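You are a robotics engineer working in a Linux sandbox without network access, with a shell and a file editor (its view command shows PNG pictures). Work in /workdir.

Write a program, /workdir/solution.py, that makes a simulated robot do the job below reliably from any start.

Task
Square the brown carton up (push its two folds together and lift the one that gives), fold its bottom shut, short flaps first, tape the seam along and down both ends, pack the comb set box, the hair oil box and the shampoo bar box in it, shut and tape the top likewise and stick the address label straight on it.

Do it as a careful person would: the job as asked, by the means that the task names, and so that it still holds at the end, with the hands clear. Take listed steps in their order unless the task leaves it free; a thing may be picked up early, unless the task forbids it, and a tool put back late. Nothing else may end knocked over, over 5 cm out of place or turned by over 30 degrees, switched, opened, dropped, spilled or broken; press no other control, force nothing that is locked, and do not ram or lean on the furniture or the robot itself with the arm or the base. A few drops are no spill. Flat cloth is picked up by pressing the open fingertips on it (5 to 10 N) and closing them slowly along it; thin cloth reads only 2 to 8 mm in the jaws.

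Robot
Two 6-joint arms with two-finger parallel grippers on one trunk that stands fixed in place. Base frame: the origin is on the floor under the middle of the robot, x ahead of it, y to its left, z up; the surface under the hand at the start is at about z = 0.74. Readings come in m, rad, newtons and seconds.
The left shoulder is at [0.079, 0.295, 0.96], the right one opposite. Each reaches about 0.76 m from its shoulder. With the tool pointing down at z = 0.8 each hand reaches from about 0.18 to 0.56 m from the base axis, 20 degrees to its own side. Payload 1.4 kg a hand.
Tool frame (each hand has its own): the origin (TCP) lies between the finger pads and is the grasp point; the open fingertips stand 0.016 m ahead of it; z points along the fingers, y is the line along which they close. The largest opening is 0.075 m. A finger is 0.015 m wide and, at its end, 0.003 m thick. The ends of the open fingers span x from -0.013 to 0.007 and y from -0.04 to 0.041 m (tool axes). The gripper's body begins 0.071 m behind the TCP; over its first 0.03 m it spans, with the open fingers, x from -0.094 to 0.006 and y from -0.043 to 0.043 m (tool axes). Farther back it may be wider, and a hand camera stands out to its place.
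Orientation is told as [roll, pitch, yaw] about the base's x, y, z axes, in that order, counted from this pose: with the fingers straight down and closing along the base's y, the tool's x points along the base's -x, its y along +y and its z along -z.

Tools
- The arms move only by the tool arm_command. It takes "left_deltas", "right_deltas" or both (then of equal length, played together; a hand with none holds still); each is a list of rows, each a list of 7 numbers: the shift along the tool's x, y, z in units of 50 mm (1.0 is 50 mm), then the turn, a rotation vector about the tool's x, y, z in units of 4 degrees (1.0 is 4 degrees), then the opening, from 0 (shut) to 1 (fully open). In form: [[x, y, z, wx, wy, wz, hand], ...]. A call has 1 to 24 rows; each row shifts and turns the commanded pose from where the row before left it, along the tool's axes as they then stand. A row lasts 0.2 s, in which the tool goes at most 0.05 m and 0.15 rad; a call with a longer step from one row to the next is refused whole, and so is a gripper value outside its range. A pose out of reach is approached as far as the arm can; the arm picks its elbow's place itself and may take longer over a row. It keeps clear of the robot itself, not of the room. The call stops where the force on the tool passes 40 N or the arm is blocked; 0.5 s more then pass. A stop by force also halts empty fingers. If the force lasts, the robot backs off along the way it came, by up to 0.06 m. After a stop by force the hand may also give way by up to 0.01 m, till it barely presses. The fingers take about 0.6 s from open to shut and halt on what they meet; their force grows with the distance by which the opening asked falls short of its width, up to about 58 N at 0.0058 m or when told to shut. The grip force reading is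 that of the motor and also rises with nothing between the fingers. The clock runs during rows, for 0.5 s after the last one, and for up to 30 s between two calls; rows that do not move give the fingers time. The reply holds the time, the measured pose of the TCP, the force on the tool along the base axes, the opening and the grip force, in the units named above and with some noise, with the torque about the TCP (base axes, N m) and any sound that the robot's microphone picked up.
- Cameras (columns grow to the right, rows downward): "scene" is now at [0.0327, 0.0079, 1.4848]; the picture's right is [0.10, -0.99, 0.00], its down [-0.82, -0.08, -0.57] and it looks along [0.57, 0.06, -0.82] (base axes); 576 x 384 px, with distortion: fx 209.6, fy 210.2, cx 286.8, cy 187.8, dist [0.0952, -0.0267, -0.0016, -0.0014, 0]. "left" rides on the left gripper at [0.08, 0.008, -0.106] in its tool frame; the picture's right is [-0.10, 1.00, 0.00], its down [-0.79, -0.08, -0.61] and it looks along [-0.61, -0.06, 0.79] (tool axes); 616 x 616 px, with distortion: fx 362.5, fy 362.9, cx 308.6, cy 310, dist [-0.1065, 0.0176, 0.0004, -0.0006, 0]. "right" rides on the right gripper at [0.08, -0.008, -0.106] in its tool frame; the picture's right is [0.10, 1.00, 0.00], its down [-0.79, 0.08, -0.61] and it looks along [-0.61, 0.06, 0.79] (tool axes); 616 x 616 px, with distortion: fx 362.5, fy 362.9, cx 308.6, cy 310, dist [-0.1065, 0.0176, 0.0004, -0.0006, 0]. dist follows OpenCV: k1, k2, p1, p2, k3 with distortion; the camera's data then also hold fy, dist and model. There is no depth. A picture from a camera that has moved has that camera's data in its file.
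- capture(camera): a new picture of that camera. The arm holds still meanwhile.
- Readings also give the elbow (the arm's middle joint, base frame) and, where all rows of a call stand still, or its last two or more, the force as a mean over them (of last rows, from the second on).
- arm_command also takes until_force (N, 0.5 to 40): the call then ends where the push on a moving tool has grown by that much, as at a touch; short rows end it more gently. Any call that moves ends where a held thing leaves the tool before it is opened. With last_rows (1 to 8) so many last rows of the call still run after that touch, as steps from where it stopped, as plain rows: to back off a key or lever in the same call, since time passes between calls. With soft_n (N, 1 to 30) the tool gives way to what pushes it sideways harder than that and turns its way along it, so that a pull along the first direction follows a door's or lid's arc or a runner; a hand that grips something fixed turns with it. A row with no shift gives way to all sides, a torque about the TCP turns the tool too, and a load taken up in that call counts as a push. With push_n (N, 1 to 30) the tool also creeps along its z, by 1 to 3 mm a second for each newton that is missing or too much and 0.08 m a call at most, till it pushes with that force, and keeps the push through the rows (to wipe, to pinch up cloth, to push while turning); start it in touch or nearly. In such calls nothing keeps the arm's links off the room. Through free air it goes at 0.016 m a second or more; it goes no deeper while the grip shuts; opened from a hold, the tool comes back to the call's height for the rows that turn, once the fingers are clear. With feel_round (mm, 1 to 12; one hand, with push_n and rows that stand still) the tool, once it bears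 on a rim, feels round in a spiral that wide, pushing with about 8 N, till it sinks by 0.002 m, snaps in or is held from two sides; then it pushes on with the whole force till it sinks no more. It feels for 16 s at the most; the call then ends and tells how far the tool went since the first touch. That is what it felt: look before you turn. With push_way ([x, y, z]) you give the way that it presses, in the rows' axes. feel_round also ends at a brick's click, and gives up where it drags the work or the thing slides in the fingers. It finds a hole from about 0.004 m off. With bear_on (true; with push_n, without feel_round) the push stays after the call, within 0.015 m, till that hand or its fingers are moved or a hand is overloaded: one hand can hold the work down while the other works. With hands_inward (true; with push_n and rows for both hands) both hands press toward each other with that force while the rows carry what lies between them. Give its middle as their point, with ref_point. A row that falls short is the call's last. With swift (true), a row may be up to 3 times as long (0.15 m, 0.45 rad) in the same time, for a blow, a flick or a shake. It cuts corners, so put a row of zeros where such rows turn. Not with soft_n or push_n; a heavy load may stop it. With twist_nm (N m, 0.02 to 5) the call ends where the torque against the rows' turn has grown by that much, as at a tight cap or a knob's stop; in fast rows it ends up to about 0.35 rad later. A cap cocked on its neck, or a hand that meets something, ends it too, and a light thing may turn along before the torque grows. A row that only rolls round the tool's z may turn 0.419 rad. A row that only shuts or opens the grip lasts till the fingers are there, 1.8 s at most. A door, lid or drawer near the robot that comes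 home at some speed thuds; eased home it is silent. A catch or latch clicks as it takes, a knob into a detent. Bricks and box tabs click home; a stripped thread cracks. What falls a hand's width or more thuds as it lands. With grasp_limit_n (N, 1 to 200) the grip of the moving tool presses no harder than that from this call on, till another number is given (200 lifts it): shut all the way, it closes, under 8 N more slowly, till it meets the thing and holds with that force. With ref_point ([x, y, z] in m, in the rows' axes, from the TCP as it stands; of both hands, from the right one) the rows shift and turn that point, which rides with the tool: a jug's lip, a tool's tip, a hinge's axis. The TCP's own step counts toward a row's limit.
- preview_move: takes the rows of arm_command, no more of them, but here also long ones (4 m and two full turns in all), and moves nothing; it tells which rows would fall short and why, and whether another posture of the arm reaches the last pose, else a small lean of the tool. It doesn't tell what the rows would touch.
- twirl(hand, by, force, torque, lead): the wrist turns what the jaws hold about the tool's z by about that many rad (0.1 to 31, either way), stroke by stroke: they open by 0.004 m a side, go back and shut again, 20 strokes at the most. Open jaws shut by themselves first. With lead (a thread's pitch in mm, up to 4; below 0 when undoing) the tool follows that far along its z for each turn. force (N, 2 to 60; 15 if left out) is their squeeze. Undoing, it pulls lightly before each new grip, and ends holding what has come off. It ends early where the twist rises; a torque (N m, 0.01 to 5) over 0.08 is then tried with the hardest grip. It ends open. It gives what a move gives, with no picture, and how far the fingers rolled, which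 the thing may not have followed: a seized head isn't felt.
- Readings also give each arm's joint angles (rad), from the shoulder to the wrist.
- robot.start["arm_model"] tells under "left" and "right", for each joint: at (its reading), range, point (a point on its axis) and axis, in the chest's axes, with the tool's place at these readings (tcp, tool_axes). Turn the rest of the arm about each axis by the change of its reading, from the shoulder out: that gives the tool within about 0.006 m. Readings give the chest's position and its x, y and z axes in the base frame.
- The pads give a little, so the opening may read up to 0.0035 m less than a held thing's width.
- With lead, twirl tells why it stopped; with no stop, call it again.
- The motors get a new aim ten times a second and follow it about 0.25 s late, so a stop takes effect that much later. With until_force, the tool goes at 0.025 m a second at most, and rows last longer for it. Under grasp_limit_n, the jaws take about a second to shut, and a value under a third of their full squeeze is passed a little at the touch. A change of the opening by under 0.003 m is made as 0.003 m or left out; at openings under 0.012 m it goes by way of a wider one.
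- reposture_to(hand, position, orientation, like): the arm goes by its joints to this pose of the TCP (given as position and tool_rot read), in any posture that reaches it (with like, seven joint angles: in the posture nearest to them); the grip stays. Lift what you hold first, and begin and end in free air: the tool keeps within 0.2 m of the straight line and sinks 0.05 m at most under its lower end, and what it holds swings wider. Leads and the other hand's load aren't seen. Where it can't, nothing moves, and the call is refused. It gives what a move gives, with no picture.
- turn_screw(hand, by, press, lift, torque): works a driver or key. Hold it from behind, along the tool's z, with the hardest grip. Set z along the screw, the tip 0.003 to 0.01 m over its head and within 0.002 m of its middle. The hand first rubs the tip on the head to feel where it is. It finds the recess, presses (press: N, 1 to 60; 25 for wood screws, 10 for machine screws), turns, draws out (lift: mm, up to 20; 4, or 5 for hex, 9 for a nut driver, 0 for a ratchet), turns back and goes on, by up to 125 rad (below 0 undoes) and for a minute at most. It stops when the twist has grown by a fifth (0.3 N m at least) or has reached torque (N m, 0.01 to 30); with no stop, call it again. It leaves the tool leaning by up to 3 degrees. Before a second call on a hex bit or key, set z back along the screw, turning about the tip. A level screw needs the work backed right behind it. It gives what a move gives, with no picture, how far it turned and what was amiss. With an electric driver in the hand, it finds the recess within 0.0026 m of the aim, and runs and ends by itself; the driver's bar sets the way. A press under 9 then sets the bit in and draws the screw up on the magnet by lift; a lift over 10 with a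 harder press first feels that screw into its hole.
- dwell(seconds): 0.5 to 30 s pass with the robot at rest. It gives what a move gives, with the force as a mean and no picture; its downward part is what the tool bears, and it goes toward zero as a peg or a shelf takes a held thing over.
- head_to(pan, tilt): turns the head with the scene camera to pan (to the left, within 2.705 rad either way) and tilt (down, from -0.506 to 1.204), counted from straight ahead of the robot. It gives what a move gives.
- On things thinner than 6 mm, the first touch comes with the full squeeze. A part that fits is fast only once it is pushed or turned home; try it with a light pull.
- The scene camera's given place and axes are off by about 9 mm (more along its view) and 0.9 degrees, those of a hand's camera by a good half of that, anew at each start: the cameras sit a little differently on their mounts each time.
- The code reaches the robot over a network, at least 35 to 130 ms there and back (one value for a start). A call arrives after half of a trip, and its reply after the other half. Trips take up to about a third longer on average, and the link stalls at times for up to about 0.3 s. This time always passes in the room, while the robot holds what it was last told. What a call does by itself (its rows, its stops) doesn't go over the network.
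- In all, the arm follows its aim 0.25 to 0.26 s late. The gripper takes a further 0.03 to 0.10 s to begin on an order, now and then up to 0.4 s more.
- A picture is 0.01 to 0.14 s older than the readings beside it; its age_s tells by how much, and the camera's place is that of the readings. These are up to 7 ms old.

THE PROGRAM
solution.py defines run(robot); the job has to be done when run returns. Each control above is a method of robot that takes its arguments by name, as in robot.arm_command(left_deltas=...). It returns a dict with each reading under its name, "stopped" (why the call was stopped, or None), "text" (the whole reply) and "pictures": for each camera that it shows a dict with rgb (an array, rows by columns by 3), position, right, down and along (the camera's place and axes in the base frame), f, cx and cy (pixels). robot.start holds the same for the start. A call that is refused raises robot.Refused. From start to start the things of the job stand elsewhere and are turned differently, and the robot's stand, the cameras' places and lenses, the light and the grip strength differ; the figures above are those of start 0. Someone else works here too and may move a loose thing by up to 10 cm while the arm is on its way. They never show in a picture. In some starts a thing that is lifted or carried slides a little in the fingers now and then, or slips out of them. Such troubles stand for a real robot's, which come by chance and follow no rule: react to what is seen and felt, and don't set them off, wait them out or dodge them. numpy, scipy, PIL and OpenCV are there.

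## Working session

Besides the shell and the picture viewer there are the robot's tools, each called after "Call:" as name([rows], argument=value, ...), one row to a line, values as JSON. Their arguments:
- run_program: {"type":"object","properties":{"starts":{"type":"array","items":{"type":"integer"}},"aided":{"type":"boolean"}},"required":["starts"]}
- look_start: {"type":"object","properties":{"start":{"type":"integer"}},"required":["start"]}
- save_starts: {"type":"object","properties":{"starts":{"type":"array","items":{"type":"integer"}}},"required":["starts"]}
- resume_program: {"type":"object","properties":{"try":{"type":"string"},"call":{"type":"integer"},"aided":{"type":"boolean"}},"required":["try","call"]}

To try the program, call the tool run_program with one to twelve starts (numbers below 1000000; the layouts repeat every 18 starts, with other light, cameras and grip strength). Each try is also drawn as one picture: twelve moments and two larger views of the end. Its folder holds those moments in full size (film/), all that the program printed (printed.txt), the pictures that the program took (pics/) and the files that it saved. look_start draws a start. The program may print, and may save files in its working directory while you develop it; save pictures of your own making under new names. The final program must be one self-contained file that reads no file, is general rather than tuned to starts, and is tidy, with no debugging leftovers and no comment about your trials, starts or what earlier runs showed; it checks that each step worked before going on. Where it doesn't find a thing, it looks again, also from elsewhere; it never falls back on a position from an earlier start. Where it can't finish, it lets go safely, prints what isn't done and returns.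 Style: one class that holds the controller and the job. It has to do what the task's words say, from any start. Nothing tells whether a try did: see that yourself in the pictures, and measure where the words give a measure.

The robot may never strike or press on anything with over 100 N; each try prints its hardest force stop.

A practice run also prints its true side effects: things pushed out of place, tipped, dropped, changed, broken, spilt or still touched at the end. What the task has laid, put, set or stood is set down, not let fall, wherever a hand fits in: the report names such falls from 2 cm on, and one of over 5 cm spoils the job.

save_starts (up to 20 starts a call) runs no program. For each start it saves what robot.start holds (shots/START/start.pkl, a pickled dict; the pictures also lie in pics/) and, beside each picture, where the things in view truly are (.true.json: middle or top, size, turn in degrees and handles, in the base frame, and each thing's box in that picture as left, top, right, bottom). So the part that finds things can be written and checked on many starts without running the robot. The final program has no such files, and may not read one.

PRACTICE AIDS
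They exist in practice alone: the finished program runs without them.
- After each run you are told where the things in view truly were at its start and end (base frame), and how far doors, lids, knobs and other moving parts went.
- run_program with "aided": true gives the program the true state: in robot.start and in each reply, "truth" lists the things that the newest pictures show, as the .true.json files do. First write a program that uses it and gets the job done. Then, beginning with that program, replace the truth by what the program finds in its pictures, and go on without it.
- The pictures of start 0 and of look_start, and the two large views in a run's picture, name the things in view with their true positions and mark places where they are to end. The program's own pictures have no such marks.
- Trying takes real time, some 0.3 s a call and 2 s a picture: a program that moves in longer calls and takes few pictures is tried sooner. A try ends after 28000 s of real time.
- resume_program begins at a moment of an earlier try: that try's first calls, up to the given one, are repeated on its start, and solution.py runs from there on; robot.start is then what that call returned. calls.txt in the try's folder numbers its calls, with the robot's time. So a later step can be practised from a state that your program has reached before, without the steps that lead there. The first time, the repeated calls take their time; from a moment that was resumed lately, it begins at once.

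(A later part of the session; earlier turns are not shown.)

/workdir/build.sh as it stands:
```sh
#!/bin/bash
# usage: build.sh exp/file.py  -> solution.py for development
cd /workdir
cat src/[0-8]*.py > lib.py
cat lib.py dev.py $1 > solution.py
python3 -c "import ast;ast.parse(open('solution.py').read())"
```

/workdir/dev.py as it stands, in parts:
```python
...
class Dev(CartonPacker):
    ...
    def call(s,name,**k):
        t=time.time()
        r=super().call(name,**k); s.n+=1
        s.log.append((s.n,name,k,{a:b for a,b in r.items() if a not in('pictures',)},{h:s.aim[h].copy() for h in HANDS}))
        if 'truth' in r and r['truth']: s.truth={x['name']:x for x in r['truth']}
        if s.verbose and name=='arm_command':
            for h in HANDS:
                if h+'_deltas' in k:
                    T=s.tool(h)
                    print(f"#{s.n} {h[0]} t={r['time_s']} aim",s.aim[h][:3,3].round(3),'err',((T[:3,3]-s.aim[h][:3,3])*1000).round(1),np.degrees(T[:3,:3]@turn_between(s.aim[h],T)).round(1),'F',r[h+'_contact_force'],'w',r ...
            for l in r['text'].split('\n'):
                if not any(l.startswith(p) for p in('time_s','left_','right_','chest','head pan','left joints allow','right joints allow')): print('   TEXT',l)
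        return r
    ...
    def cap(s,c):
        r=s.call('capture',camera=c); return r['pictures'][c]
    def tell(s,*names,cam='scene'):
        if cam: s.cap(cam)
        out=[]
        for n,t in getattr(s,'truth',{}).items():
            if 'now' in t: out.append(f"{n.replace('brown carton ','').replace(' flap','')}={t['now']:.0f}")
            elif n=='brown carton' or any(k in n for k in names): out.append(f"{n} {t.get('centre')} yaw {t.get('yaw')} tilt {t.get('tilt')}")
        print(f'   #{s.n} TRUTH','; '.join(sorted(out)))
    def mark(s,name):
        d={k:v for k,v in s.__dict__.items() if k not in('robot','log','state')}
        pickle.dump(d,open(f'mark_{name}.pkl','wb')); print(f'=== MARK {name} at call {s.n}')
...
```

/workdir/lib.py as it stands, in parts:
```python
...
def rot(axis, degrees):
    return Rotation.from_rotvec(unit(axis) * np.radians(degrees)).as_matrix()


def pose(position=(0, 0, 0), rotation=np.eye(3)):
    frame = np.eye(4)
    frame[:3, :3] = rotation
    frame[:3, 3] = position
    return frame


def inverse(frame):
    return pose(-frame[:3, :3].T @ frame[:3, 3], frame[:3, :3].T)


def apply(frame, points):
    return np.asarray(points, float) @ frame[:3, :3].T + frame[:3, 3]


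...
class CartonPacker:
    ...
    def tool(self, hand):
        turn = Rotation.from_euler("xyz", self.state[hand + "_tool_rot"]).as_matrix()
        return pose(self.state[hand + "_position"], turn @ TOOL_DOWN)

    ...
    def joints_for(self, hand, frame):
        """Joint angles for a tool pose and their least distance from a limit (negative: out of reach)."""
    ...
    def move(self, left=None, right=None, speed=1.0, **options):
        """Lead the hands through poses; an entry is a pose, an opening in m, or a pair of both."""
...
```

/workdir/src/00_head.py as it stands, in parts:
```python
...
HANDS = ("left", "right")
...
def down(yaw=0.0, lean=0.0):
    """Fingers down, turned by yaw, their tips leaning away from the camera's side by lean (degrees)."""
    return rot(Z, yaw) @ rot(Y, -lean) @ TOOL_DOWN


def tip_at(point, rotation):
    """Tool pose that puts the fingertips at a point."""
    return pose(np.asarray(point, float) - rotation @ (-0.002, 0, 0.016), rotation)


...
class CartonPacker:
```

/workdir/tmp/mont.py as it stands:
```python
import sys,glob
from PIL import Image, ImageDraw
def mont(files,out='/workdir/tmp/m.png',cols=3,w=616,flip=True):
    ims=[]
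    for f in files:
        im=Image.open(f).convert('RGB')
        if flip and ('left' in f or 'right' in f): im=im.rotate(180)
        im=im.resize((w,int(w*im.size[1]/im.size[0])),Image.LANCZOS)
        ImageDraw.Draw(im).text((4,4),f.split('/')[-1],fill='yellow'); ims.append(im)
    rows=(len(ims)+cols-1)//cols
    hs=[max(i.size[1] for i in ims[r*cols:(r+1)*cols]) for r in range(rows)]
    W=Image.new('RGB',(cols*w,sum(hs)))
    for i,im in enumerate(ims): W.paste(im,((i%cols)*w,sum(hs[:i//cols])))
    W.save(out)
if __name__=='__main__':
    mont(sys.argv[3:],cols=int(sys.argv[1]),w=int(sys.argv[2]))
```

Call:
run_program(starts=[0], aided=true)

```text
start 0: the program ran to its end; ended at 22 s after 27 calls; force stops 1, the hardest at 40 N; side effects: gift oil is still touched; picture: runs/005_start0/film.png
truly, at the start (base frame, m): brown carton middle [0.486, -0.035, 0.742], turned -89.0 degrees; comb set box middle [0.358, 0.193, 0.753], turned -91.0 degrees; brown carton inside top [0.441, -0.036, 0.828], turned -89.0 degrees; hair oil box middle [0.429, 0.188, 0.76], turned -95.0 degrees; shampoo bar box middle [0.516, 0.18, 0.756], turned -90.0 degrees; address label middle [0.606, 0.202, 0.815], turned -81.0 degrees; brown carton left bottom flap middle [0.395, -0.002, 0.749], turned to 0.0 degrees (shut 90.0, open 0.0); brown carton front bottom flap middle [0.392, -0.037, 0.742], turned to 0.0 degrees (shut 90.0, open 0.0); brown carton back bottom flap middle [0.396, -0.207, 0.752], turned to 0.0 degrees (shut 90.0, open 0.0); brown carton left wall middle [0.485, 0.0, 0.749], turned to 2.0 degrees (shut 90.0, open 0.0); brown carton back wall middle [0.489, -0.205, 0.752], turned to 178.0 degrees (shut 90.0, open 0.0); label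 feeder middle [0.632, 0.206, 0.777], turned -81.0 degrees; brown carton left top flap middle [0.575, 0.002, 0.749], turned to 0.0 degrees (shut 90.0, open 0.0); brown carton front top flap middle [0.58, -0.033, 0.742], turned to 0.0 degrees (shut 90.0, open 0.0); brown carton back top flap middle [0.583, -0.203, 0.752], turned to 0.0 degrees (shut 90.0, open 0.0)
truly, at the end (base frame, m): brown carton middle [0.486, -0.048, 0.742], turned -87.0 degrees; comb set box middle [0.358, 0.193, 0.753], turned -91.0 degrees; brown carton inside top [0.442, -0.05, 0.828], turned -87.0 degrees; hair oil box middle [0.429, 0.21, 0.76], turned -99.0 degrees; shampoo bar box middle [0.516, 0.18, 0.756], turned -90.0 degrees; address label middle [0.606, 0.202, 0.815], turned -81.0 degrees; brown carton left wall middle [0.485, -0.013, 0.749], turned to 2.0 degrees (shut 90.0, open 0.0); brown carton left bottom flap middle [0.395, -0.017, 0.749], turned to 0.0 degrees (shut 90.0, open 0.0); brown carton back bottom flap middle [0.4, -0.222, 0.752], turned to 0.0 degrees (shut 90.0, open 0.0); brown carton back wall middle [0.494, -0.217, 0.752], turned to 178.0 degrees (shut 90.0, open 0.0); brown carton front bottom flap middle [0.393, -0.052, 0.742], turned to 0.0 degrees (shut 90.0, open 0.0); brown carton left top flap middle [0.575, -0.008, 0.749], turned to 0.0 degrees (shut 90.0, open 0.0); brown carton back top flap middle [0.588, -0.213, 0.752], turned to 0.0 degrees (shut 90.0, open 0.0); red tape gun middle [0.483, -0.405, 0.769], turned 2.0 degrees; brown carton front top flap middle [0.58, -0.043, 0.742], turned to 0.0 degrees (shut 90.0, open 0.0); label feeder middle [0.632, 0.206, 0.777], turned -81.0 degrees
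truly, parts that move: brown carton left bottom flap turns from 90 (shut) to 0 (open) degrees: 0 at the start, 0 to 0 on the way, 0 at the end; brown carton front bottom flap turns from 90 (shut) to 0 (open) degrees: 0 at the start, 0 to 0 on the way, 0 at the end; brown carton back bottom flap turns from 90 (shut) to 0 (open) degrees: 0 at the start, 0 to 0 on the way, 0 at the end; brown carton left wall turns from 90 (shut) to 0 (open) degrees: 2 at the start, 2 to 2 on the way, 2 at the end; brown carton back wall turns from 90 (shut) to 0 (open) degrees: 178 at the start, 178 to 178 on the way, 178 at the end; brown carton left top flap turns from 90 (shut) to 0 (open) degrees: 0 at the start, 0 to 0 on the way, 0 at the end; brown carton front top flap turns from 90 (shut) to 0 (open) degrees: 0 at the start, 0 to 0 on the way, 0 at the end; brown carton back top flap turns from 90 (shut) to 0 (open) degrees: 0 at the start, 0 to 0 on the way, 0 at the end
 0.749] err [ 9.6  4.8 11.9] [ 1.  -1.6  0.9] F [-3.4, 3.9, 7.2] w 0.0 0.7 
#16 r t=11.1 aim [ 0.446 -0.281  0.857] err [ 0.1 -0.1 -4.5] [ 0.4  0.4 -0.1] F [0.8, -0.8, -1.7] w 0.0 42.7 
   TEXT stops so far: 1, the hardest at 40 N
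   #17 TRUTH back bottom=0; back wall=178; brown carton [0.486, -0.048, 0.742] yaw -87.0 tilt 0; front bottom=0; front top=0; left bottom=0; left top=0; left wall=2; right bottom=-0; right wall=2
#18 l t=12.3 aim [0.439 0.071 0.749] err [ 9.6  4.8 11.9] [ 1.  -1.6  0.9] F [-2.2, 3.5, 9.0] w 0.0 0.2 
#18 r t=12.3 aim [ 0.445 -0.25   0.88 ] err [ 1.9 -1.3 -2.9] [ 0.3  0.1 -0.1] F [2.8, -1.1, -1.9] w 0.0 41.9 
   TEXT stops so far: 1, the hardest at 40 N
   #19 TRUTH back bottom=0; back top=0; back wall=178; brown carton [0.486, -0.048, 0.742] yaw -87.0 tilt 0; front bottom=0; front top=0; left bottom=0; left top=0; left wall=2; right bottom=-0; right wall=2
#20 l t=13.5 aim [0.439 0.071 0.749] err [ 9.6  4.8 11.9] [ 1.  -1.6  0.9] F [-4.1, 3.5, 8.4] w 0.0 0.2 
#20 r t=13.5 aim [ 0.444 -0.214  0.895] err [ 0.9 -1.4 -2.4] [ 0.4  0.6 -0. ] F [0.1, -1.2, 0.0] w 0.0 42.3 
   TEXT stops so far: 1, the hardest at 40 N
   #21 TRUTH back bottom=0; back top=0; back wall=178; brown carton [0.486, -0.048, 0.742] yaw -87.0 tilt 0; front bottom=0; front top=0; left bottom=0; left top=0; left wall=2; right bottom=-0; right wall=2
#22 l t=14.8 aim [0.439 0.071 0.749] err [ 9.6  4.8 11.9] [ 1.  -1.6  1.1] F [-4.0, 5.1, 8.5] w 0.0 0.3 
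#22 r t=14.8 aim [ 0.444 -0.175  0.901] err [-0.4 -1.  -4.7] [0.3 1.  0.1] F [0.6, -0.7, 0.2] w 0.0 42.9 
   TEXT stops so far: 1, the hardest at 40 N
   #23 TRUTH back bottom=0; back top=0; back wall=178; brown carton [0.486, -0.048, 0.742] yaw -87.0 tilt 0; front bottom=0; front top=0; left bottom=0; left top=0; left wall=2; right bottom=-0; right wall=2
=== MARK sq at call 23
#24 l t=16.1 aim [0.439 0.121 0.771] err [ 0.5 -4.  -3. ] [-0.4  0.1 -0.2] F [1.8, -1.6, -2.4] w 0.0 0.2 
#24 r t=16.1 aim [ 0.445 -0.243  0.901] err [-0.7  0.1 -0.8] [-0.   0.1 -0.4] F [-3.3, 1.7, -1.3] w 0.0 42.7 
   TEXT stops so far: 1, the hardest at 40 N
   #25 TRUTH back bottom=0; back top=0; back wall=178; brown carton [0.486, -0.048, 0.742] yaw -87.0 tilt 0; front bottom=0; left bottom=0; left top=0; left wall=2; right bottom=-0; right wall=2
   #27 TRUTH back bottom=0; back top=0; back wall=178; brown carton [0.486, -0.048, 0.742] yaw -87.0 tilt 0; front bottom=0; left bottom=0; left top=0; left wall=2; right bottom=-0; right wall=2
```

```bash
cd /workdir; head -22 runs/005_start0/printed.txt | cut -c1-260; python3 tmp/mont.py 3 500 $(ls runs/005_start0/pics/*.png | tail -n +4 | head -6)
```

```text
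#1 l t=2.2 aim [0.439 0.101 0.872] err [ 2.  -0.1  5.6] [-0.6 -0.3 -0.2] F [0.6, 0.7, 1.7] w 0.0 43.0 
#1 r t=2.2 aim [ 0.447 -0.342  0.872] err [-5.   1.2  1.6] [-0.1  0.4 -0.1] F [-5.0, 2.5, -1.0] w 0.0 42.3 
#2 l t=3.1 aim [0.439 0.101 0.782] err [ 3.  -1.1  4. ] [-0.5 -0.5 -0.1] F [-2.2, 1.0, 3.0] w 0.0 42.3 
#2 r t=3.1 aim [ 0.447 -0.342  0.782] err [ 0.1 -0.5  7.1] [-0.3 -0.4 -0. ] F [-0.2, 0.9, 1.7] w 0.0 42.7 
#5 l t=4.5 aim [0.439 0.101 0.748] err [ 2.8 -2.3 11.6] [-0.6 -0.5 -0.2] F [-4.6, 2.5, 7.2] w 0.0 42.2 
#5 r t=4.5 aim [ 0.447 -0.342  0.749] err [ 1.2 -0.6  6.2] [-0.2 -0.1  0. ] F [-1.4, -0.5, 3.3] w 0.0 42.6 
   #6 TRUTH back bottom=0; back wall=178; brown carton [0.486, -0.035, 0.742] yaw -89.0 tilt 0; front bottom=0; front top=0; left bottom=0; left top=0; left wall=2; right bottom=-0; right wall=2
#7 l t=6.0 aim [0.439 0.084 0.748] err [ 3.  12.6 12.1] [ 2.6 -0.3  1. ] F [-3.9, 5.2, 13.3] w 0.0 42.9 
#7 r t=6.0 aim [ 0.446 -0.326  0.754] err [ 1.2 -4.7  2.4] [-1.1 -0.2 -0.4] F [-0.1, -1.0, 2.0] w 0.0 42.4 
   #8 TRUTH back bottom=0; back top=0; back wall=178; brown carton [0.486, -0.034, 0.742] yaw -89.0 tilt 0; front bottom=0; left bottom=0; left top=0; left wall=2; right bottom=-0; right wall=2
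#9 l t=7.4 aim [0.439 0.07  0.748] err [ 3.7 24.1 12.3] [4.6 0.1 2.1] F [-6.7, 9.6, 17.1] w 0.0 42.9 
#9 r t=7.4 aim [ 0.446 -0.317  0.766] err [-0.1 -6.3 -4.9] [-2.  -0.  -0.5] F [-0.8, -0.3, -1.2] w 0.0 42.6 
   #10 TRUTH back bottom=0; back top=0; back wall=178; brown carton [0.487, -0.025, 0.742] yaw -90.0 tilt 0; front bottom=0; left bottom=0; left top=0; left wall=2; right bottom=-0; right wall=2
#12 l t=8.5 aim [0.439 0.071 0.749] err [ 7.5 21.  12.2] [ 7.2 -0.4  2.6] F [-0.1, -0.7, 1.4] w 0.0 42.9 stopped in row 2 (left hand): the force on the tool passed its limit at 40 N (the readings are from after the stop); the commanded pose is now the measured
#12 r t=8.5 aim [ 0.446 -0.334  0.793] err [ -2.7   4.9 -22.5] [-4.5  0.4 -0.5] F [0.4, -0.6, 1.0] w 0.0 42.6 stopped in row 2 (left hand): the force on the tool passed its limit at 40 N (the readings are from after the stop); the commanded pose is now the mea
   TEXT stops so far: 1, the hardest at 40 N
   TEXT stopped in row 2 (left hand): the force on the tool passed its limit at 40 N (the readings are from after the stop); the commanded pose is now the measured one
   #13 TRUTH back bottom=0; back wall=178; brown carton [0.489, -0.033, 0.742] yaw -90.0 tilt 0; front bottom=0; front top=0; left bottom=0; left top=0; left wall=2; right bottom=-0; right wall=2
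#14 l t=9.9 aim [0.439 0.071 0.749] err [ 9.5  4.8 11.9] [ 1.  -1.6  0.9] F [-3.6, 5.1, 7.2] w 0.0001 0.4 
#14 r t=9.9 aim [ 0.446 -0.305  0.826] err [-2.2 -0.4 -6.9] [-0.2  1.  -0.5] F [-0.4, 0.2, -1.9] w 0.0 42.9 
   TEXT stops so far: 1, the hardest at 40 N
   #15 TRUTH back bottom=0; back wall=178; brown carton [0.486, -0.048, 0.742] yaw -87.0 tilt 0; front bottom=0; front top=0; left bottom=0; left top=0; left wall=2; right bottom=-0; right wall=2
```

View /workdir/tmp/m.png

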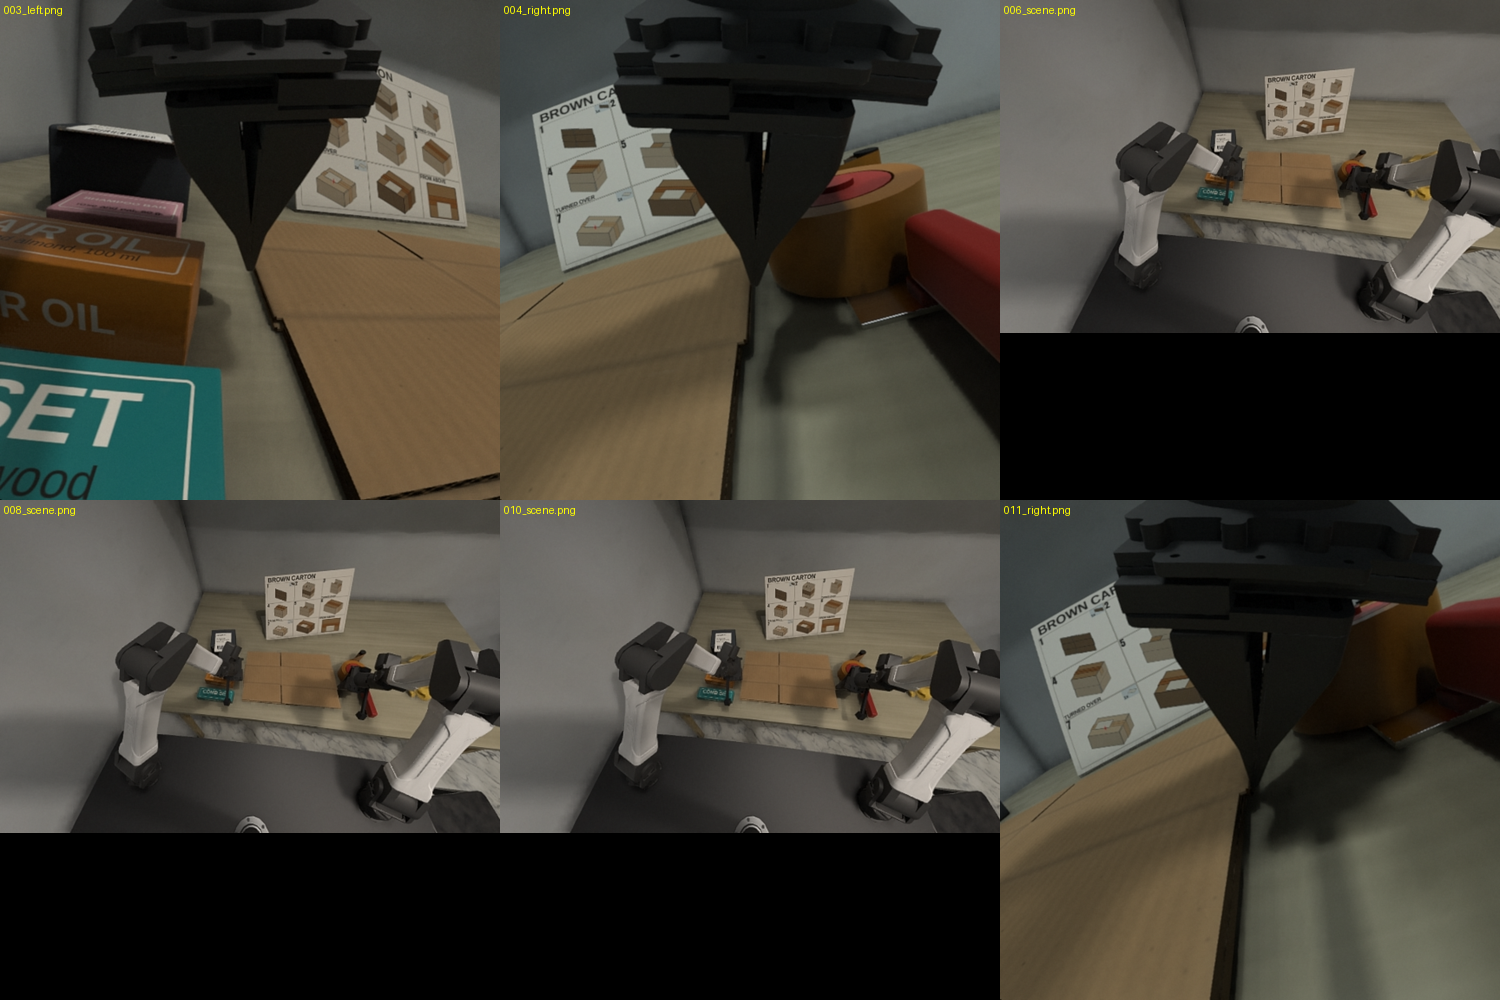

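```bash
cd /workdir; pip list 2>/dev/null | head -60; which gcc g++ cc; cat > tmp/vis.py <<'E'
import sys,json,pickle,numpy as np,cv2
sys.path.insert(0,'/workdir')
from lib import *
np.set_printoptions(precision=4, suppress=True, linewidth=200)
def load(f):
    d=json.load(open(f.replace('.png','.json'))); d['rgb']=cv2.imread(f)[:,:,::-1].copy()
    for k in('position','right','down','along','dist'): d[k]=np.array(d[k],float)
    return d
def camT(d):
    R=np.column_stack([d['right'],d['down'],d['along']]); u,_,v=np.linalg.svd(R); return pose(d['position'],u@v)
def Kof(d): return np.array([[d['f'],0,d['cx']],[0,d['fy'],d['cy']],[0,0,1.]])
def proj(d,P,T=None):
    Q=apply(inverse(camT(d) if T is None else T),np.atleast_2d(P))
    uv=cv2.projectPoints(Q,np.zeros(3),np.zeros(3),Kof(d),d['dist'])[0][:,0]
    uv[(Q[:,2]<.01)|(np.hypot(Q[:,0],Q[:,1])>1.9*Q[:,2])]=np.nan
    return uv
def boxedges(T,s):
    s=np.array(s)/2; E=[]
    for ax in range(3):
        for a in(-1,1):
            for b in(-1,1):
                p=np.zeros(3);p[(ax+1)%3]=a;p[(ax+2)%3]=b;q=p.copy();p[ax]=-1;q[ax]=1
                E.append(apply(T,[p*s,q*s]))
    return E
def draw(im,d,E,col=(0,255,0),T=None,k=1):
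    for a,b in E:
        uv=(proj(d,np.linspace(a,b,12),T)+.5)*k-.5
        for p,q in zip(uv[:-1],uv[1:]):
            if np.isfinite(p).all() and np.isfinite(q).all(): cv2.line(im,tuple((p*16).astype(int)),tuple((q*16).astype(int)),col,1,cv2.LINE_AA,4)
def truth0(n):
    import glob;T={}
    for f in glob.glob(f'/workdir/shots/{n}/pics/*.true.json'):
        for t in json.load(open(f))['things']: T[t['name']]=t
    return T
def save(ims,cols=3,out='/workdir/tmp/m.png'):
    h=max(i.shape[0] for i in ims);w=max(i.shape[1] for i in ims)
    W=np.zeros((h*((len(ims)+cols-1)//cols),w*cols,3),np.uint8)
    for i,im in enumerate(ims): W[i//cols*h:i//cols*h+im.shape[0],i%cols*w:i%cols*w+im.shape[1]]=im
    cv2.imwrite(out,W[:,:,::-1])
E
cat > tmp/o1.py <<'E'
from vis import *
T=truth0(0);E=[]
for n in('comb set box','hair oil box','shampoo bar box','label feeder','address label'):
    t=T[n];E+=boxedges(pose(t['centre'],rot(Z,t['yaw'])),t['size'])
C=pose((.486,-.035,.74),rot(Z,1))
E+=boxedges(C@pose((0,-.085,.012)),(.27,.41,0))+boxedges(C@pose((0,-.085,.012)),(.1,.41,0))
ims=[]
for f in ['runs/003_start0/pics/026_left.png','runs/003_start0/pics/029_left.png','runs/005_start0/pics/003_left.png','runs/003_start0/pics/000_right.png','runs/003_start0/pics/024_right.png','runs/004_start0/pics/033_right.png']:
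    d=load('/workdir/'+f);im=(255*(d['rgb']/255.)**.7).astype(np.uint8);draw(im,d,E);ims.append(im[::-1,::-1])
save(ims)
E
cd tmp; python3 o1.py
```

```text
which: no gcc in (/usr/local/sbin:/usr/local/bin:/usr/sbin:/usr/bin:/sbin:/bin)
which: no g++ in (/usr/local/sbin:/usr/local/bin:/usr/sbin:/usr/bin:/sbin:/bin)
which: no cc in (/usr/local/sbin:/usr/local/bin:/usr/sbin:/usr/bin:/sbin:/bin)
```

View /workdir/tmp/m.png

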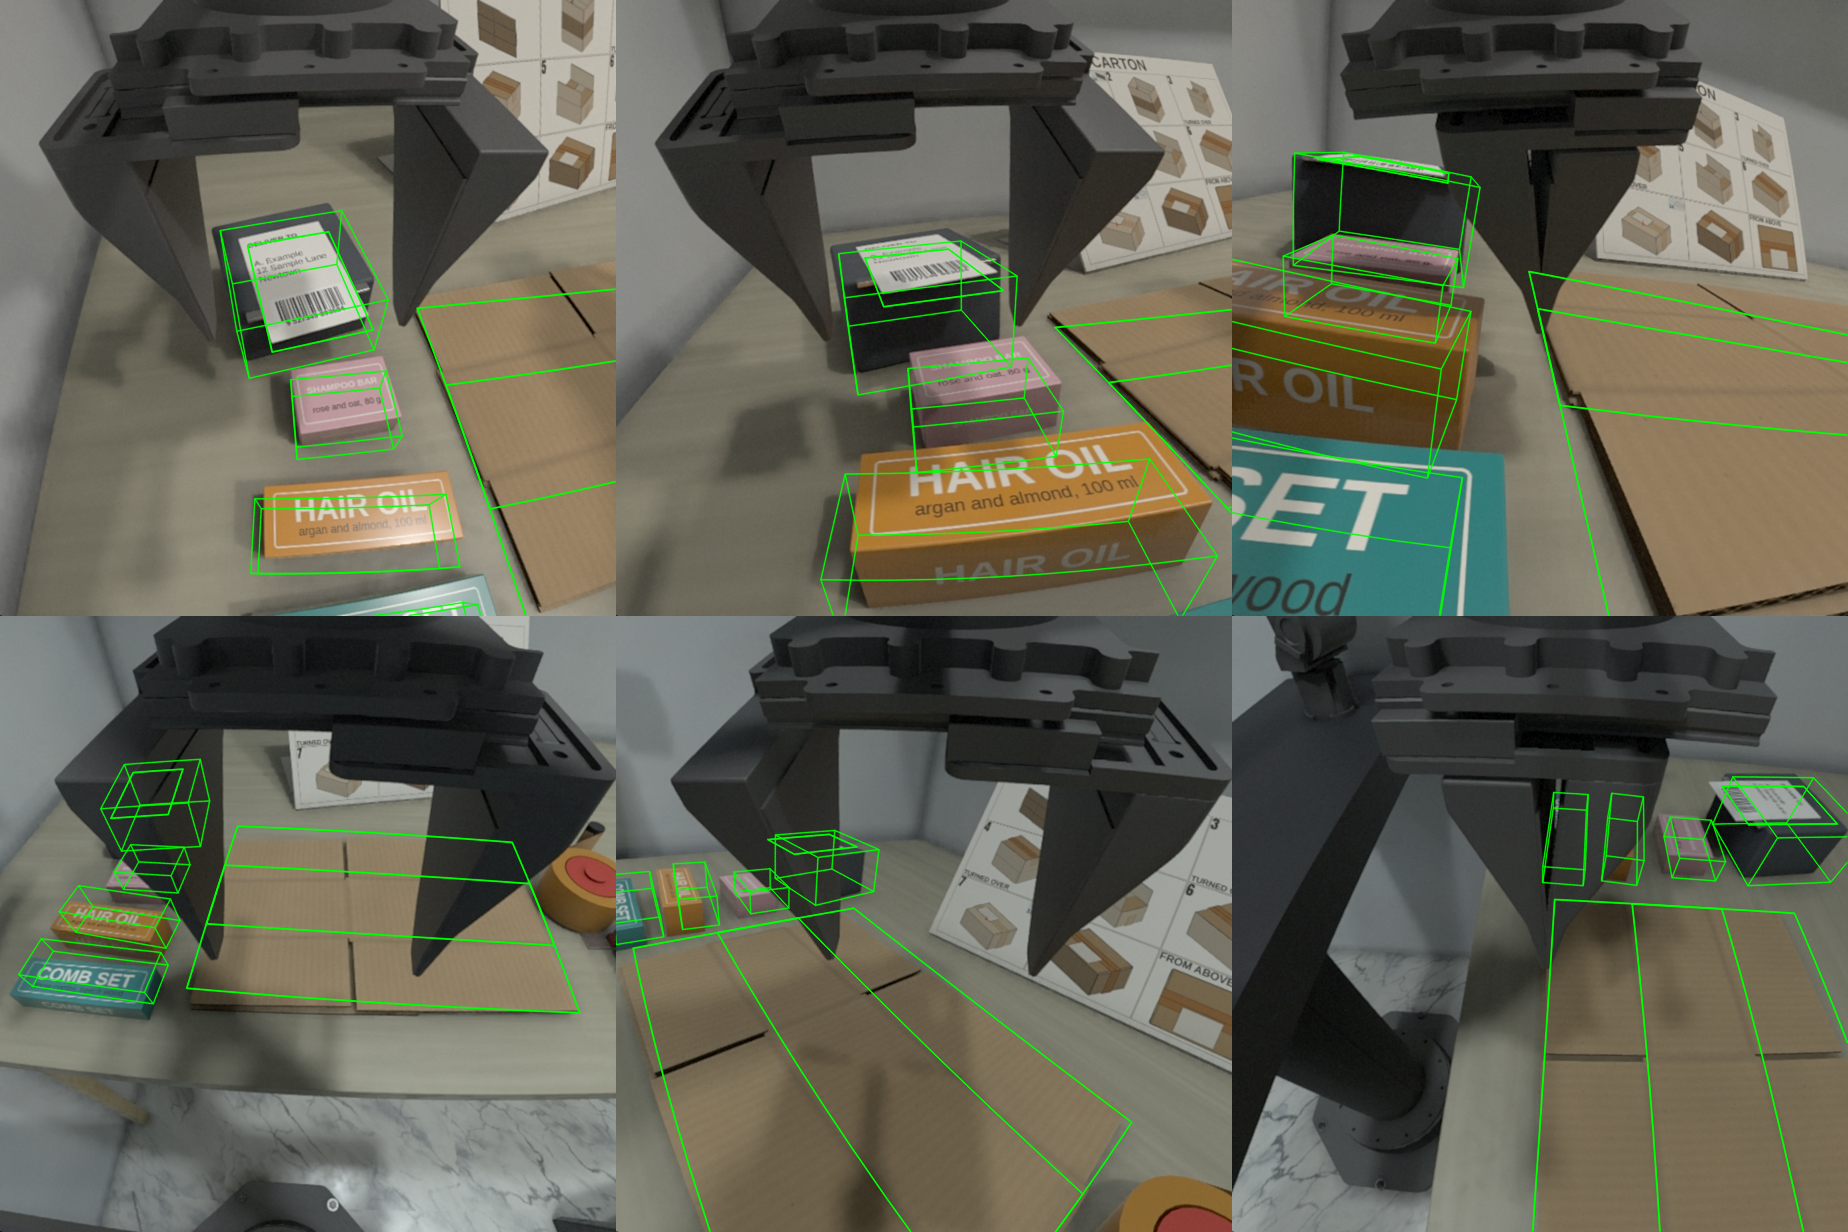

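```bash
cd /workdir/tmp; cat > j1.py <<'E'
from vis import *
class R: start=pickle.load(open('/workdir/shots/0/start.pkl','rb'))
c=CartonPacker(R)
for run in sys.argv[1:]:
  log=pickle.load(open(f'/workdir/runs/{run}/log.pkl','rb'))
  prev={h:np.delete(R.start[h+'_joint angles'],2) for h in HANDS}
  for n,name,k,r,aim in log:
    if name!='arm_command': continue
    for h in HANDS:
        q=np.delete(r[h+'_joint angles'],2)
        if h+'_deltas' in k:
            qa=c.joints_for(h,aim[h])[0]; c.state=r; qm=c.joints_for(h,c.tool(h))[0]
            print(n,h[0],'dq',np.round(q-prev[h],2),'err mrad',np.round((qm-qa)*1000),'ik',np.round((qm-q)*1000))
        prev[h]=q
E
python3 j1.py 004_start0
```

```text
1 l dq [-0.15 -0.31  0.32 -0.02  0.   -0.15] err mrad [ 4.  8. -6. -2.  0.  4.] ik [ 1.  0. -0. -0. -0. -1.]
1 r dq [-0.49 -0.11  0.19 -0.57  0.14 -0.52] err mrad [  7.   9. -11.  12.   5.  11.] ik [ 0.  0. -1.  0. -0.  0.]
2 r dq [-0.04  0.49 -0.49 -0.46 -0.09 -0.22] err mrad [  2. -14.  24.  -3.   4.   5.] ik [ 0.  0.  1. -0.  1.  1.]
4 r dq [-0.2  -0.05  0.1  -0.05 -0.02 -0.02] err mrad [ 3.  9.  5. -0.  3.  3.] ik [-1. -0.  2. -1.  1.  0.]
6 r dq [ 0.22  0.23 -0.13  0.11  0.02  0.04] err mrad [ -2.  -4. -10.   1.  -7.  -4.] ik [ 0. -1.  1. -2.  1.  0.]
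8 r dq [-0.22 -0.06  0.14 -0.05 -0.02 -0.03] err mrad [  1.  19. -23.  20.   4.   4.] ik [-1.  0. -1.  1. -0. -0.]
10 r dq [-0.14 -0.02 -0.27  0.48 -0.07 -0.11] err mrad [  5.   5. -12.   5.  12.   9.] ik [0. 1. 0. 1. 1. 1.]
11 r dq [-0.14  0.13  0.05 -0.14 -0.07 -0.13] err mrad [  0.  -7. -20.  14.   4.   0.] ik [-1.  2. -3.  1.  1. -1.]
13 r dq [-0.02 -0.22  0.6  -0.52 -0.22 -1.22] err mrad [ 7.  6. -7. -5. -3.  7.] ik [ 1.  1.  0. -0.  0. -1.]
15 r dq [-0.   -0.11  0.04  0.41  0.06 -0.39] err mrad [  0.  12.  -1. -10. -11.   3.] ik [-0.  0. -0. -0. -0. -1.]
17 r dq [ 0.01  0.2  -0.66  0.4   0.17  1.57] err mrad [  3. -17.  17.  -9. -10.  -8.] ik [-1. -0.  1. -2. -1.  1.]
18 r dq [ 0.01 -0.11  0.67 -0.9   0.1   1.27] err mrad [ -5.   7.  -8.   6. -10.  -4.] ik [ 1.  0.  1. -1. -0. -0.]
20 r dq [ 0.01 -0.17  0.03  0.48  0.17  0.14] err mrad [-5. 21.  2. -7. -6. -4.] ik [-0.  3. -2.  2.  0. -0.]
22 r dq [ 0.22 -0.32  0.02  0.39 -0.18 -1.16] err mrad [-3. 10.  2. -2.  2.  7.] ik [-0.  2. -2.  1. -1. -0.]
23 l dq [ 0.13  0.01  0.21 -0.81 -0.92 -0.96] err mrad [-3. -7. -0.  6. 10.  3.] ik [ 0.  1. -1.  1. -0. -1.]
23 r dq [ 0.54  0.25 -0.34  0.33  0.    0.52] err mrad [ -2. -14.  16. -11.   2.  -7.] ik [-1.  1. -0.  1. -0. -0.]
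25 r dq [ 0.16 -0.02  0.04 -0.01  0.   -1.4 ] err mrad [-0.  9. -1. -1.  1.  7.] ik [ 1. -1.  1. -1. -2. -0.]
27 r dq [ 0. -0.  0.  0. -0. -0.] err mrad [-1.  8. -0.  0. -0.  4.] ik [ 0. -1. -0.  0. -0. -1.]
31 l dq [-0.13 -0.03 -0.2   0.81  0.91  0.95] err mrad [  2.  -9.  11.  -4.  -7. -10.] ik [ 0.  1. -1.  1. -0.  2.]
31 r dq [-0.15  0.04 -0.06  0.02  0.    1.4 ] err mrad [ 6. 10. -3.  3. -0. -8.] ik [-0.  1. -0.  1. -0. -0.]
32 r dq [-0.64 -0.11  0.78 -0.69  0.01 -0.63] err mrad [  2. -10.  -6.   3.   6.   4.] ik [-1.  0. -1. -0. -1. -1.]
33 r dq [-0.    0.14  0.04 -0.18 -0.   -0.  ] err mrad [  2. -63. -16.  69.   6.   2.] ik [ 1.  1. -1. -1.  1. -1.]
34 r dq [ 0.  0. -0.  0.  0.  0.] err mrad [  2. -63. -15.  69.   6.   2.] ik [ 1.  0.  1. -1.  1. -1.]
35 r dq [ 0.   -0.07 -0.    0.1   0.    0.  ] err mrad [ 3. 12.  9. -7.  5.  3.] ik [-0.  2.  0. -3.  0. -0.]
36 r dq [ 0.    0.06  0.01 -0.09  0.    0.  ] err mrad [  3. -66. -14.  76.   7.   3.] ik [-0.  3. -2.  0. -1. -0.]
37 r dq [0. 0. 0. 0. 0. 0.] err mrad [0. 0. 0. 0. 0. 0.] ik [-0.  3. -2.  0. -1. -0.]
38 r dq [-0.   -0.12 -0.03  0.16 -0.01 -0.  ] err mrad [ -1.  11.   9. -10.  -1.  -1.] ik [-2. -0.  1. -1. -1. -2.]
```

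```bash
cd /workdir; python3 - <<'E'
s=open('dev.py').read()
s=s.replace("r['stopped'] or '')","(r['stopped'] or '')[:75])").replace("'right joints allow'))","'right joints allow','stopped in','stops so far'))")
open('dev.py','w').write(s)
E
cat > exp/e2.py <<'E'
def experiment(c):
    C=pose((.486,-.035,.74),rot(Z,1))
    def L(y,z,out,x=-.0): return C@tip_at((x,y,z),rot(X,-out)@down(0,25))
    def R(y,z,out,x=-.035): return C@tip_at((x,y,z),rot(X,out)@down(0,30))
    c.move(left=(L(.142,.12,8),0),right=(R(-.302,.12,20),0))
    c.move(left=L(.142,.012,8),right=R(-.302,.012,20))
    c.move(left=L(.142,-.02,8),speed=.3,until_force=3)
    zl=(inverse(C)@c.tool('left')@pose((-.002,0,.016)))[2,3]
    c.move(right=R(-.302,-.02,20),speed=.3,until_force=3)
    zr=(inverse(C)@c.tool('right')@pose((-.002,0,.016)))[2,3]
    print(zl,zr)
    c.cap('left');c.cap('right')
    c.move(left=L(.12,zl,12,-.02),right=R(-.285,zr,25),speed=.2)
    c.tell()
    c.move(left=L(.105,zl,15,-.03),right=R(-.275,.008,30),speed=.2)
    c.tell()
    c.move(left=L(.10,zl,18,-.035),right=R(-.265,.02,30),speed=.2)
    c.tell();c.cap('right')
    for a in (15,30,45,60,75,90):
        r=.16 if a<20 else .15
        c.move(left=L(.10,zl,20,-.035),right=R(-.12-r*np.cos(np.radians(a)),r*np.sin(np.radians(a)),35),speed=.4)
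        c.tell()
    c.mark('sq')
    c.move(left=L(.13,.02,20,-.035),right=R(-.2,.15,35),speed=.4)
    c.tell()
    c.call('dwell',seconds=5);c.tell()
E
./build.sh exp/e2.py; python3 tmp/fake.py | grep -v TRUTH
```

```text
-0.020000000000000108 -0.02000000000000024
=== MARK sq at call 25
```

Call:
run_program(starts=[0], aided=true)

```text
start 0: the program ran to its end; ended at 24 s after 29 calls; force stops 0; side effects: none; picture: runs/006_start0/film.png
truly, at the start (base frame, m): brown carton middle [0.486, -0.035, 0.742], turned -89.0 degrees; comb set box middle [0.358, 0.193, 0.753], turned -91.0 degrees; brown carton inside top [0.441, -0.036, 0.828], turned -89.0 degrees; hair oil box middle [0.429, 0.188, 0.76], turned -95.0 degrees; shampoo bar box middle [0.516, 0.18, 0.756], turned -90.0 degrees; address label middle [0.606, 0.202, 0.815], turned -81.0 degrees; brown carton left bottom flap middle [0.395, -0.002, 0.749], turned to 0.0 degrees (shut 90.0, open 0.0); brown carton front bottom flap middle [0.392, -0.037, 0.742], turned to 0.0 degrees (shut 90.0, open 0.0); brown carton back bottom flap middle [0.396, -0.207, 0.752], turned to 0.0 degrees (shut 90.0, open 0.0); brown carton left wall middle [0.485, 0.0, 0.749], turned to 2.0 degrees (shut 90.0, open 0.0); brown carton back wall middle [0.489, -0.205, 0.752], turned to 178.0 degrees (shut 90.0, open 0.0); label feeder middle [0.632, 0.206, 0.777], turned -81.0 degrees; brown carton left top flap middle [0.575, 0.002, 0.749], turned to 0.0 degrees (shut 90.0, open 0.0); brown carton front top flap middle [0.58, -0.033, 0.742], turned to 0.0 degrees (shut 90.0, open 0.0); brown carton back top flap middle [0.583, -0.203, 0.752], turned to 0.0 degrees (shut 90.0, open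 0.0)
truly, at the end (base frame, m): brown carton middle [0.48, -0.045, 0.742], turned -85.0 degrees; comb set box middle [0.358, 0.193, 0.753], turned -91.0 degrees; brown carton inside top [0.435, -0.049, 0.828], turned -85.0 degrees; hair oil box middle [0.429, 0.188, 0.76], turned -95.0 degrees; shampoo bar box middle [0.516, 0.18, 0.756], turned -90.0 degrees; address label middle [0.606, 0.202, 0.815], turned -81.0 degrees; brown carton left wall middle [0.477, -0.01, 0.749], turned to 2.0 degrees (shut 90.0, open 0.0); brown carton left bottom flap middle [0.387, -0.017, 0.749], turned to 0.0 degrees (shut 90.0, open 0.0); brown carton back bottom flap middle [0.4, -0.222, 0.752], turned to 0.0 degrees (shut 90.0, open 0.0); brown carton back wall middle [0.493, -0.215, 0.752], turned to 178.0 degrees (shut 90.0, open 0.0); brown carton front bottom flap middle [0.386, -0.053, 0.742], turned to 0.0 degrees (shut 90.0, open 0.0); brown carton left top flap middle [0.567, -0.003, 0.749], turned to 0.0 degrees (shut 90.0, open 0.0); brown carton front top flap middle [0.573, -0.038, 0.742], turned to 0.0 degrees (shut 90.0, open 0.0); brown carton back top flap middle [0.587, -0.207, 0.752], turned to 0.0 degrees (shut 90.0, open 0.0); red tape gun middle [0.483, -0.404, 0.769], turned 2.0 degrees; label feeder middle [0.632, 0.206, 0.777], turned -81.0 degrees
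truly, parts that move: brown carton left bottom flap turns from 90 (shut) to 0 (open) degrees: 0 at the start, 0 to 0 on the way, 0 at the end; brown carton front bottom flap turns from 90 (shut) to 0 (open) degrees: 0 at the start, 0 to 0 on the way, 0 at the end; brown carton back bottom flap turns from 90 (shut) to 0 (open) degrees: 0 at the start, 0 to 0 on the way, 0 at the end; brown carton left wall turns from 90 (shut) to 0 (open) degrees: 2 at the start, 2 to 2 on the way, 2 at the end; brown carton back wall turns from 90 (shut) to 0 (open) degrees: 178 at the start, 178 to 178 on the way, 178 at the end; brown carton left top flap turns from 90 (shut) to 0 (open) degrees: 0 at the start, 0 to 0 on the way, 0 at the end; brown carton front top flap turns from 90 (shut) to 0 (open) degrees: 0 at the start, 0 to 0 on the way, 0 at the end; brown carton back top flap turns from 90 (shut) to 0 (open) degrees: 0 at the start, 0 to 0 on the way, 0 at the end
back bottom=0; back wall=178; brown carton [0.48, -0.044, 0.742] yaw -86.0 tilt 0; front bottom=0; front top=0; left bottom=0; left top=0; left wall=2; right bottom=-0; right wall=2
#18 l t=13.5 aim [0.441 0.069 0.76 ] err [6.6 4.3 1.3] [ 1.  -1.1  0.6] F [0.7, -0.1, 0.8] w 0.0 42.7 
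#18 r t=13.5 aim [ 0.445 -0.269  0.857] err [ 0.7 -0.6 -0.4] [ 0.1 -0.1  0.2] F [1.4, -0.8, -2.4] w 0.0 42.3 
   #19 TRUTH back bottom=0; back wall=178; brown carton [0.48, -0.045, 0.742] yaw -86.0 tilt 0; front bottom=0; front top=0; left bottom=0; left top=0; left wall=2; right bottom=-0; right wall=2
#20 l t=14.7 aim [0.441 0.069 0.76 ] err [6.6 4.2 1.3] [ 1.  -1.1  0.6] F [0.9, 1.4, 0.5] w 0.0 42.7 
#20 r t=14.7 aim [ 0.445 -0.238  0.88 ] err [ 1.3 -0.9 -0.2] [ 0.  -0.4  0.2] F [1.3, -0.8, -1.2] w 0.0 42.9 
   #21 TRUTH back bottom=0; back top=0; back wall=178; brown carton [0.48, -0.045, 0.742] yaw -86.0 tilt 0; front bottom=0; front top=0; left bottom=0; left top=0; left wall=2; right bottom=-0; right wall=2
#22 l t=15.9 aim [0.441 0.069 0.76 ] err [6.5 4.2 1.3] [ 1.  -1.1  0.6] F [2.1, 0.4, 0.5] w 0.0 42.7 
#22 r t=15.9 aim [ 0.444 -0.202  0.895] err [-0.5 -1.  -3. ] [-0.   0.4  0.3] F [2.0, -1.4, -1.1] w 0.0 42.7 
   #23 TRUTH back bottom=0; back top=0; back wall=178; brown carton [0.48, -0.045, 0.742] yaw -86.0 tilt 0; front bottom=0; front top=0; left bottom=0; left top=0; left wall=2; right bottom=-0; right wall=2
#24 l t=17.1 aim [0.441 0.069 0.76 ] err [6.5 4.1 1.3] [ 1.  -1.1  0.6] F [2.0, -0.2, -0.3] w 0.0 42.8 
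#24 r t=17.1 aim [ 0.443 -0.163  0.901] err [-2.1 -0.3 -3.4] [-0.2  0.9  0.2] F [2.6, -0.1, -1.3] w 0.0 42.4 
   #25 TRUTH back bottom=0; back top=0; back wall=178; brown carton [0.48, -0.045, 0.742] yaw -86.0 tilt 0; front bottom=0; front top=0; left bottom=0; left top=0; left wall=2; right bottom=-0; right wall=2
=== MARK sq at call 25
#26 l t=18.7 aim [0.44  0.099 0.773] err [ 0.7 -2.1 -3.1] [0.4 0.  0.1] F [3.2, -2.2, -2.8] w 0.0 42.9 
#26 r t=18.7 aim [ 0.445 -0.243  0.901] err [-1.6  0.8  1.2] [-0.4 -0.3 -0.3] F [-3.2, 1.8, -0.5] w 0.0 42.5 
   #27 TRUTH back bottom=0; back top=0; back wall=178; brown carton [0.48, -0.045, 0.742] yaw -85.0 tilt 0; front bottom=0; front top=0; left bottom=0; left top=0; left wall=2; right bottom=-0; right wall=2
   #29 TRUTH back bottom=0; back top=0; back wall=178; brown carton [0.48, -0.045, 0.742] yaw -85.0 tilt 0; front bottom=0; front top=0; left bottom=0; left top=0; left wall=2; right bottom=-0; right wall=2
```

```bash
cd /workdir; cat > p.sh <<'E'
#!/bin/bash
d=$(ls -d /workdir/runs/* | tail -1); echo $d; head -${1:-40} $d/printed.txt | cut -c1-${2:-220}
E
chmod +x p.sh; ./p.sh 22
```

```text
/workdir/runs/006_start0
#1 l t=2.2 aim [0.475 0.109 0.874] err [-2.4  1.7  1.4] [ 0.1  0.2 -0.1] F [-5.6, 3.7, -0.3] w 0.0 43.0 
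#1 r t=2.2 aim [ 0.447 -0.342  0.872] err [-5.1  1.   1.6] [-0.4  0.5 -0.1] F [-5.2, 2.6, -0.9] w 0.0 42.3 
#2 l t=3.3 aim [0.475 0.109 0.766] err [ 3.7 -2.4  4.4] [-0.3 -0.6 -0.1] F [-0.8, 0.5, 2.4] w 0.0 42.3 
#2 r t=3.3 aim [ 0.447 -0.342  0.764] err [-0.1 -0.6  5.9] [-0.6 -0.2 -0.1] F [-0.7, 1.0, 1.8] w 0.0 42.7 
#3 l t=4.8 aim [0.475 0.109 0.734] err [ 3.4 -1.4 26.9] [-0.2 -0.5 -0. ] F [-1.6, 0.3, 0.7] w 0.0 42.2 stopped in row 2 (left hand): the force on the tool changed by as much as w
#4 r t=5.8 aim [ 0.447 -0.342  0.732] err [-0.7 -0.4 35.2] [-0.5 -0.  -0.1] F [-0.6, 0.6, -0.6] w 0.0 43.2 stopped in row 1 (right hand): the force on the tool changed by as much as 
0.006958451355717727 0.015187386748989513
#7 l t=7.3 aim [0.455 0.087 0.76 ] err [10.6  5.9  0.7] [ 1.1 -1.5  1. ] F [3.9, -0.4, -0.1] w 0.0 43.5 
#7 r t=7.3 aim [ 0.446 -0.326  0.767] err [ 1.2 -2.8  5.1] [-0.6 -0.6 -0.3] F [-1.0, -0.3, 1.9] w 0.0 42.3 
   #8 TRUTH back bottom=0; back wall=178; brown carton [0.486, -0.035, 0.742] yaw -89.0 tilt 0; front bottom=0; front top=0; left bottom=0; left top=0; left wall=2; right bottom=-0; right wall=2
#9 l t=8.9 aim [0.446 0.073 0.76 ] err [12.3  9.7  1.4] [ 1.7 -1.9  1.3] F [5.7, -0.3, 0.5] w 0.0 42.1 
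#9 r t=8.9 aim [ 0.446 -0.317  0.759] err [ 0.3 -0.6  4.1] [-0.8 -0.3 -0. ] F [-1.2, 0.5, 2.2] w 0.0 42.0 
   #10 TRUTH back bottom=0; back wall=178; brown carton [0.486, -0.035, 0.745] yaw -89.0 tilt 2; front bottom=0; front top=0; left bottom=0; left top=0; left wall=2; right bottom=-0; right wall=2
#11 l t=9.9 aim [0.441 0.068 0.76 ] err [11.2  8.9  1.7] [ 1.8 -1.8  1.3] F [4.5, 0.2, -0.3] w 0.0 42.3 
#11 r t=9.9 aim [ 0.446 -0.307  0.771] err [ 1.9 -1.2 -1.1] [-0.3 -0.2 -0. ] F [1.7, -0.2, -1.9] w 0.0 42.3 
   #12 TRUTH back bottom=0; back wall=178; brown carton [0.482, -0.04, 0.742] yaw -87.0 tilt 0; front bottom=0; front top=0; left bottom=0; left top=0; left wall=2; right bottom=-0; right wall=2
#14 l t=11.0 aim [0.441 0.069 0.76 ] err [11.1  8.7  1.7] [ 2.3 -2.1  1.2] F [3.5, 0.5, 2.3] w 0.0 43.1 
#14 r t=11.0 aim [ 0.446 -0.318  0.792] err [-2.1  1.7 -3.9] [-0.2  0.8 -0.3] F [-0.7, -0.1, -1.9] w 0.0 42.7 
   #15 TRUTH back bottom=0; back wall=178; brown carton [0.482, -0.04, 0.742] yaw -87.0 tilt 0; front bottom=0; front top=0; left bottom=0; left top=0; left wall=2; right bottom=-0; right wall=2
#16 l t=12.3 aim [0.441 0.069 0.76 ] err [8.  5.2 1.6] [ 1.1 -1.3  0.6] F [0.1, 0.5, 0.9] w 0.0 43.2 
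#16 r t=12.3 aim [ 0.446 -0.293  0.826] err [ 2.4 -1.1 -0.3] [-0.1 -0.5  0.1] F [2.4, -1.2, -1.1] w 0.0 43.0 
   #17 TRUTH back bottom=0; back wall=178; brown carton [0.48, -0.044, 0.742] yaw -86.0 tilt 0; front bottom=0; front top=0; left bottom=0; left top=0; left wall=2; right bottom=-0; right wall=2
```

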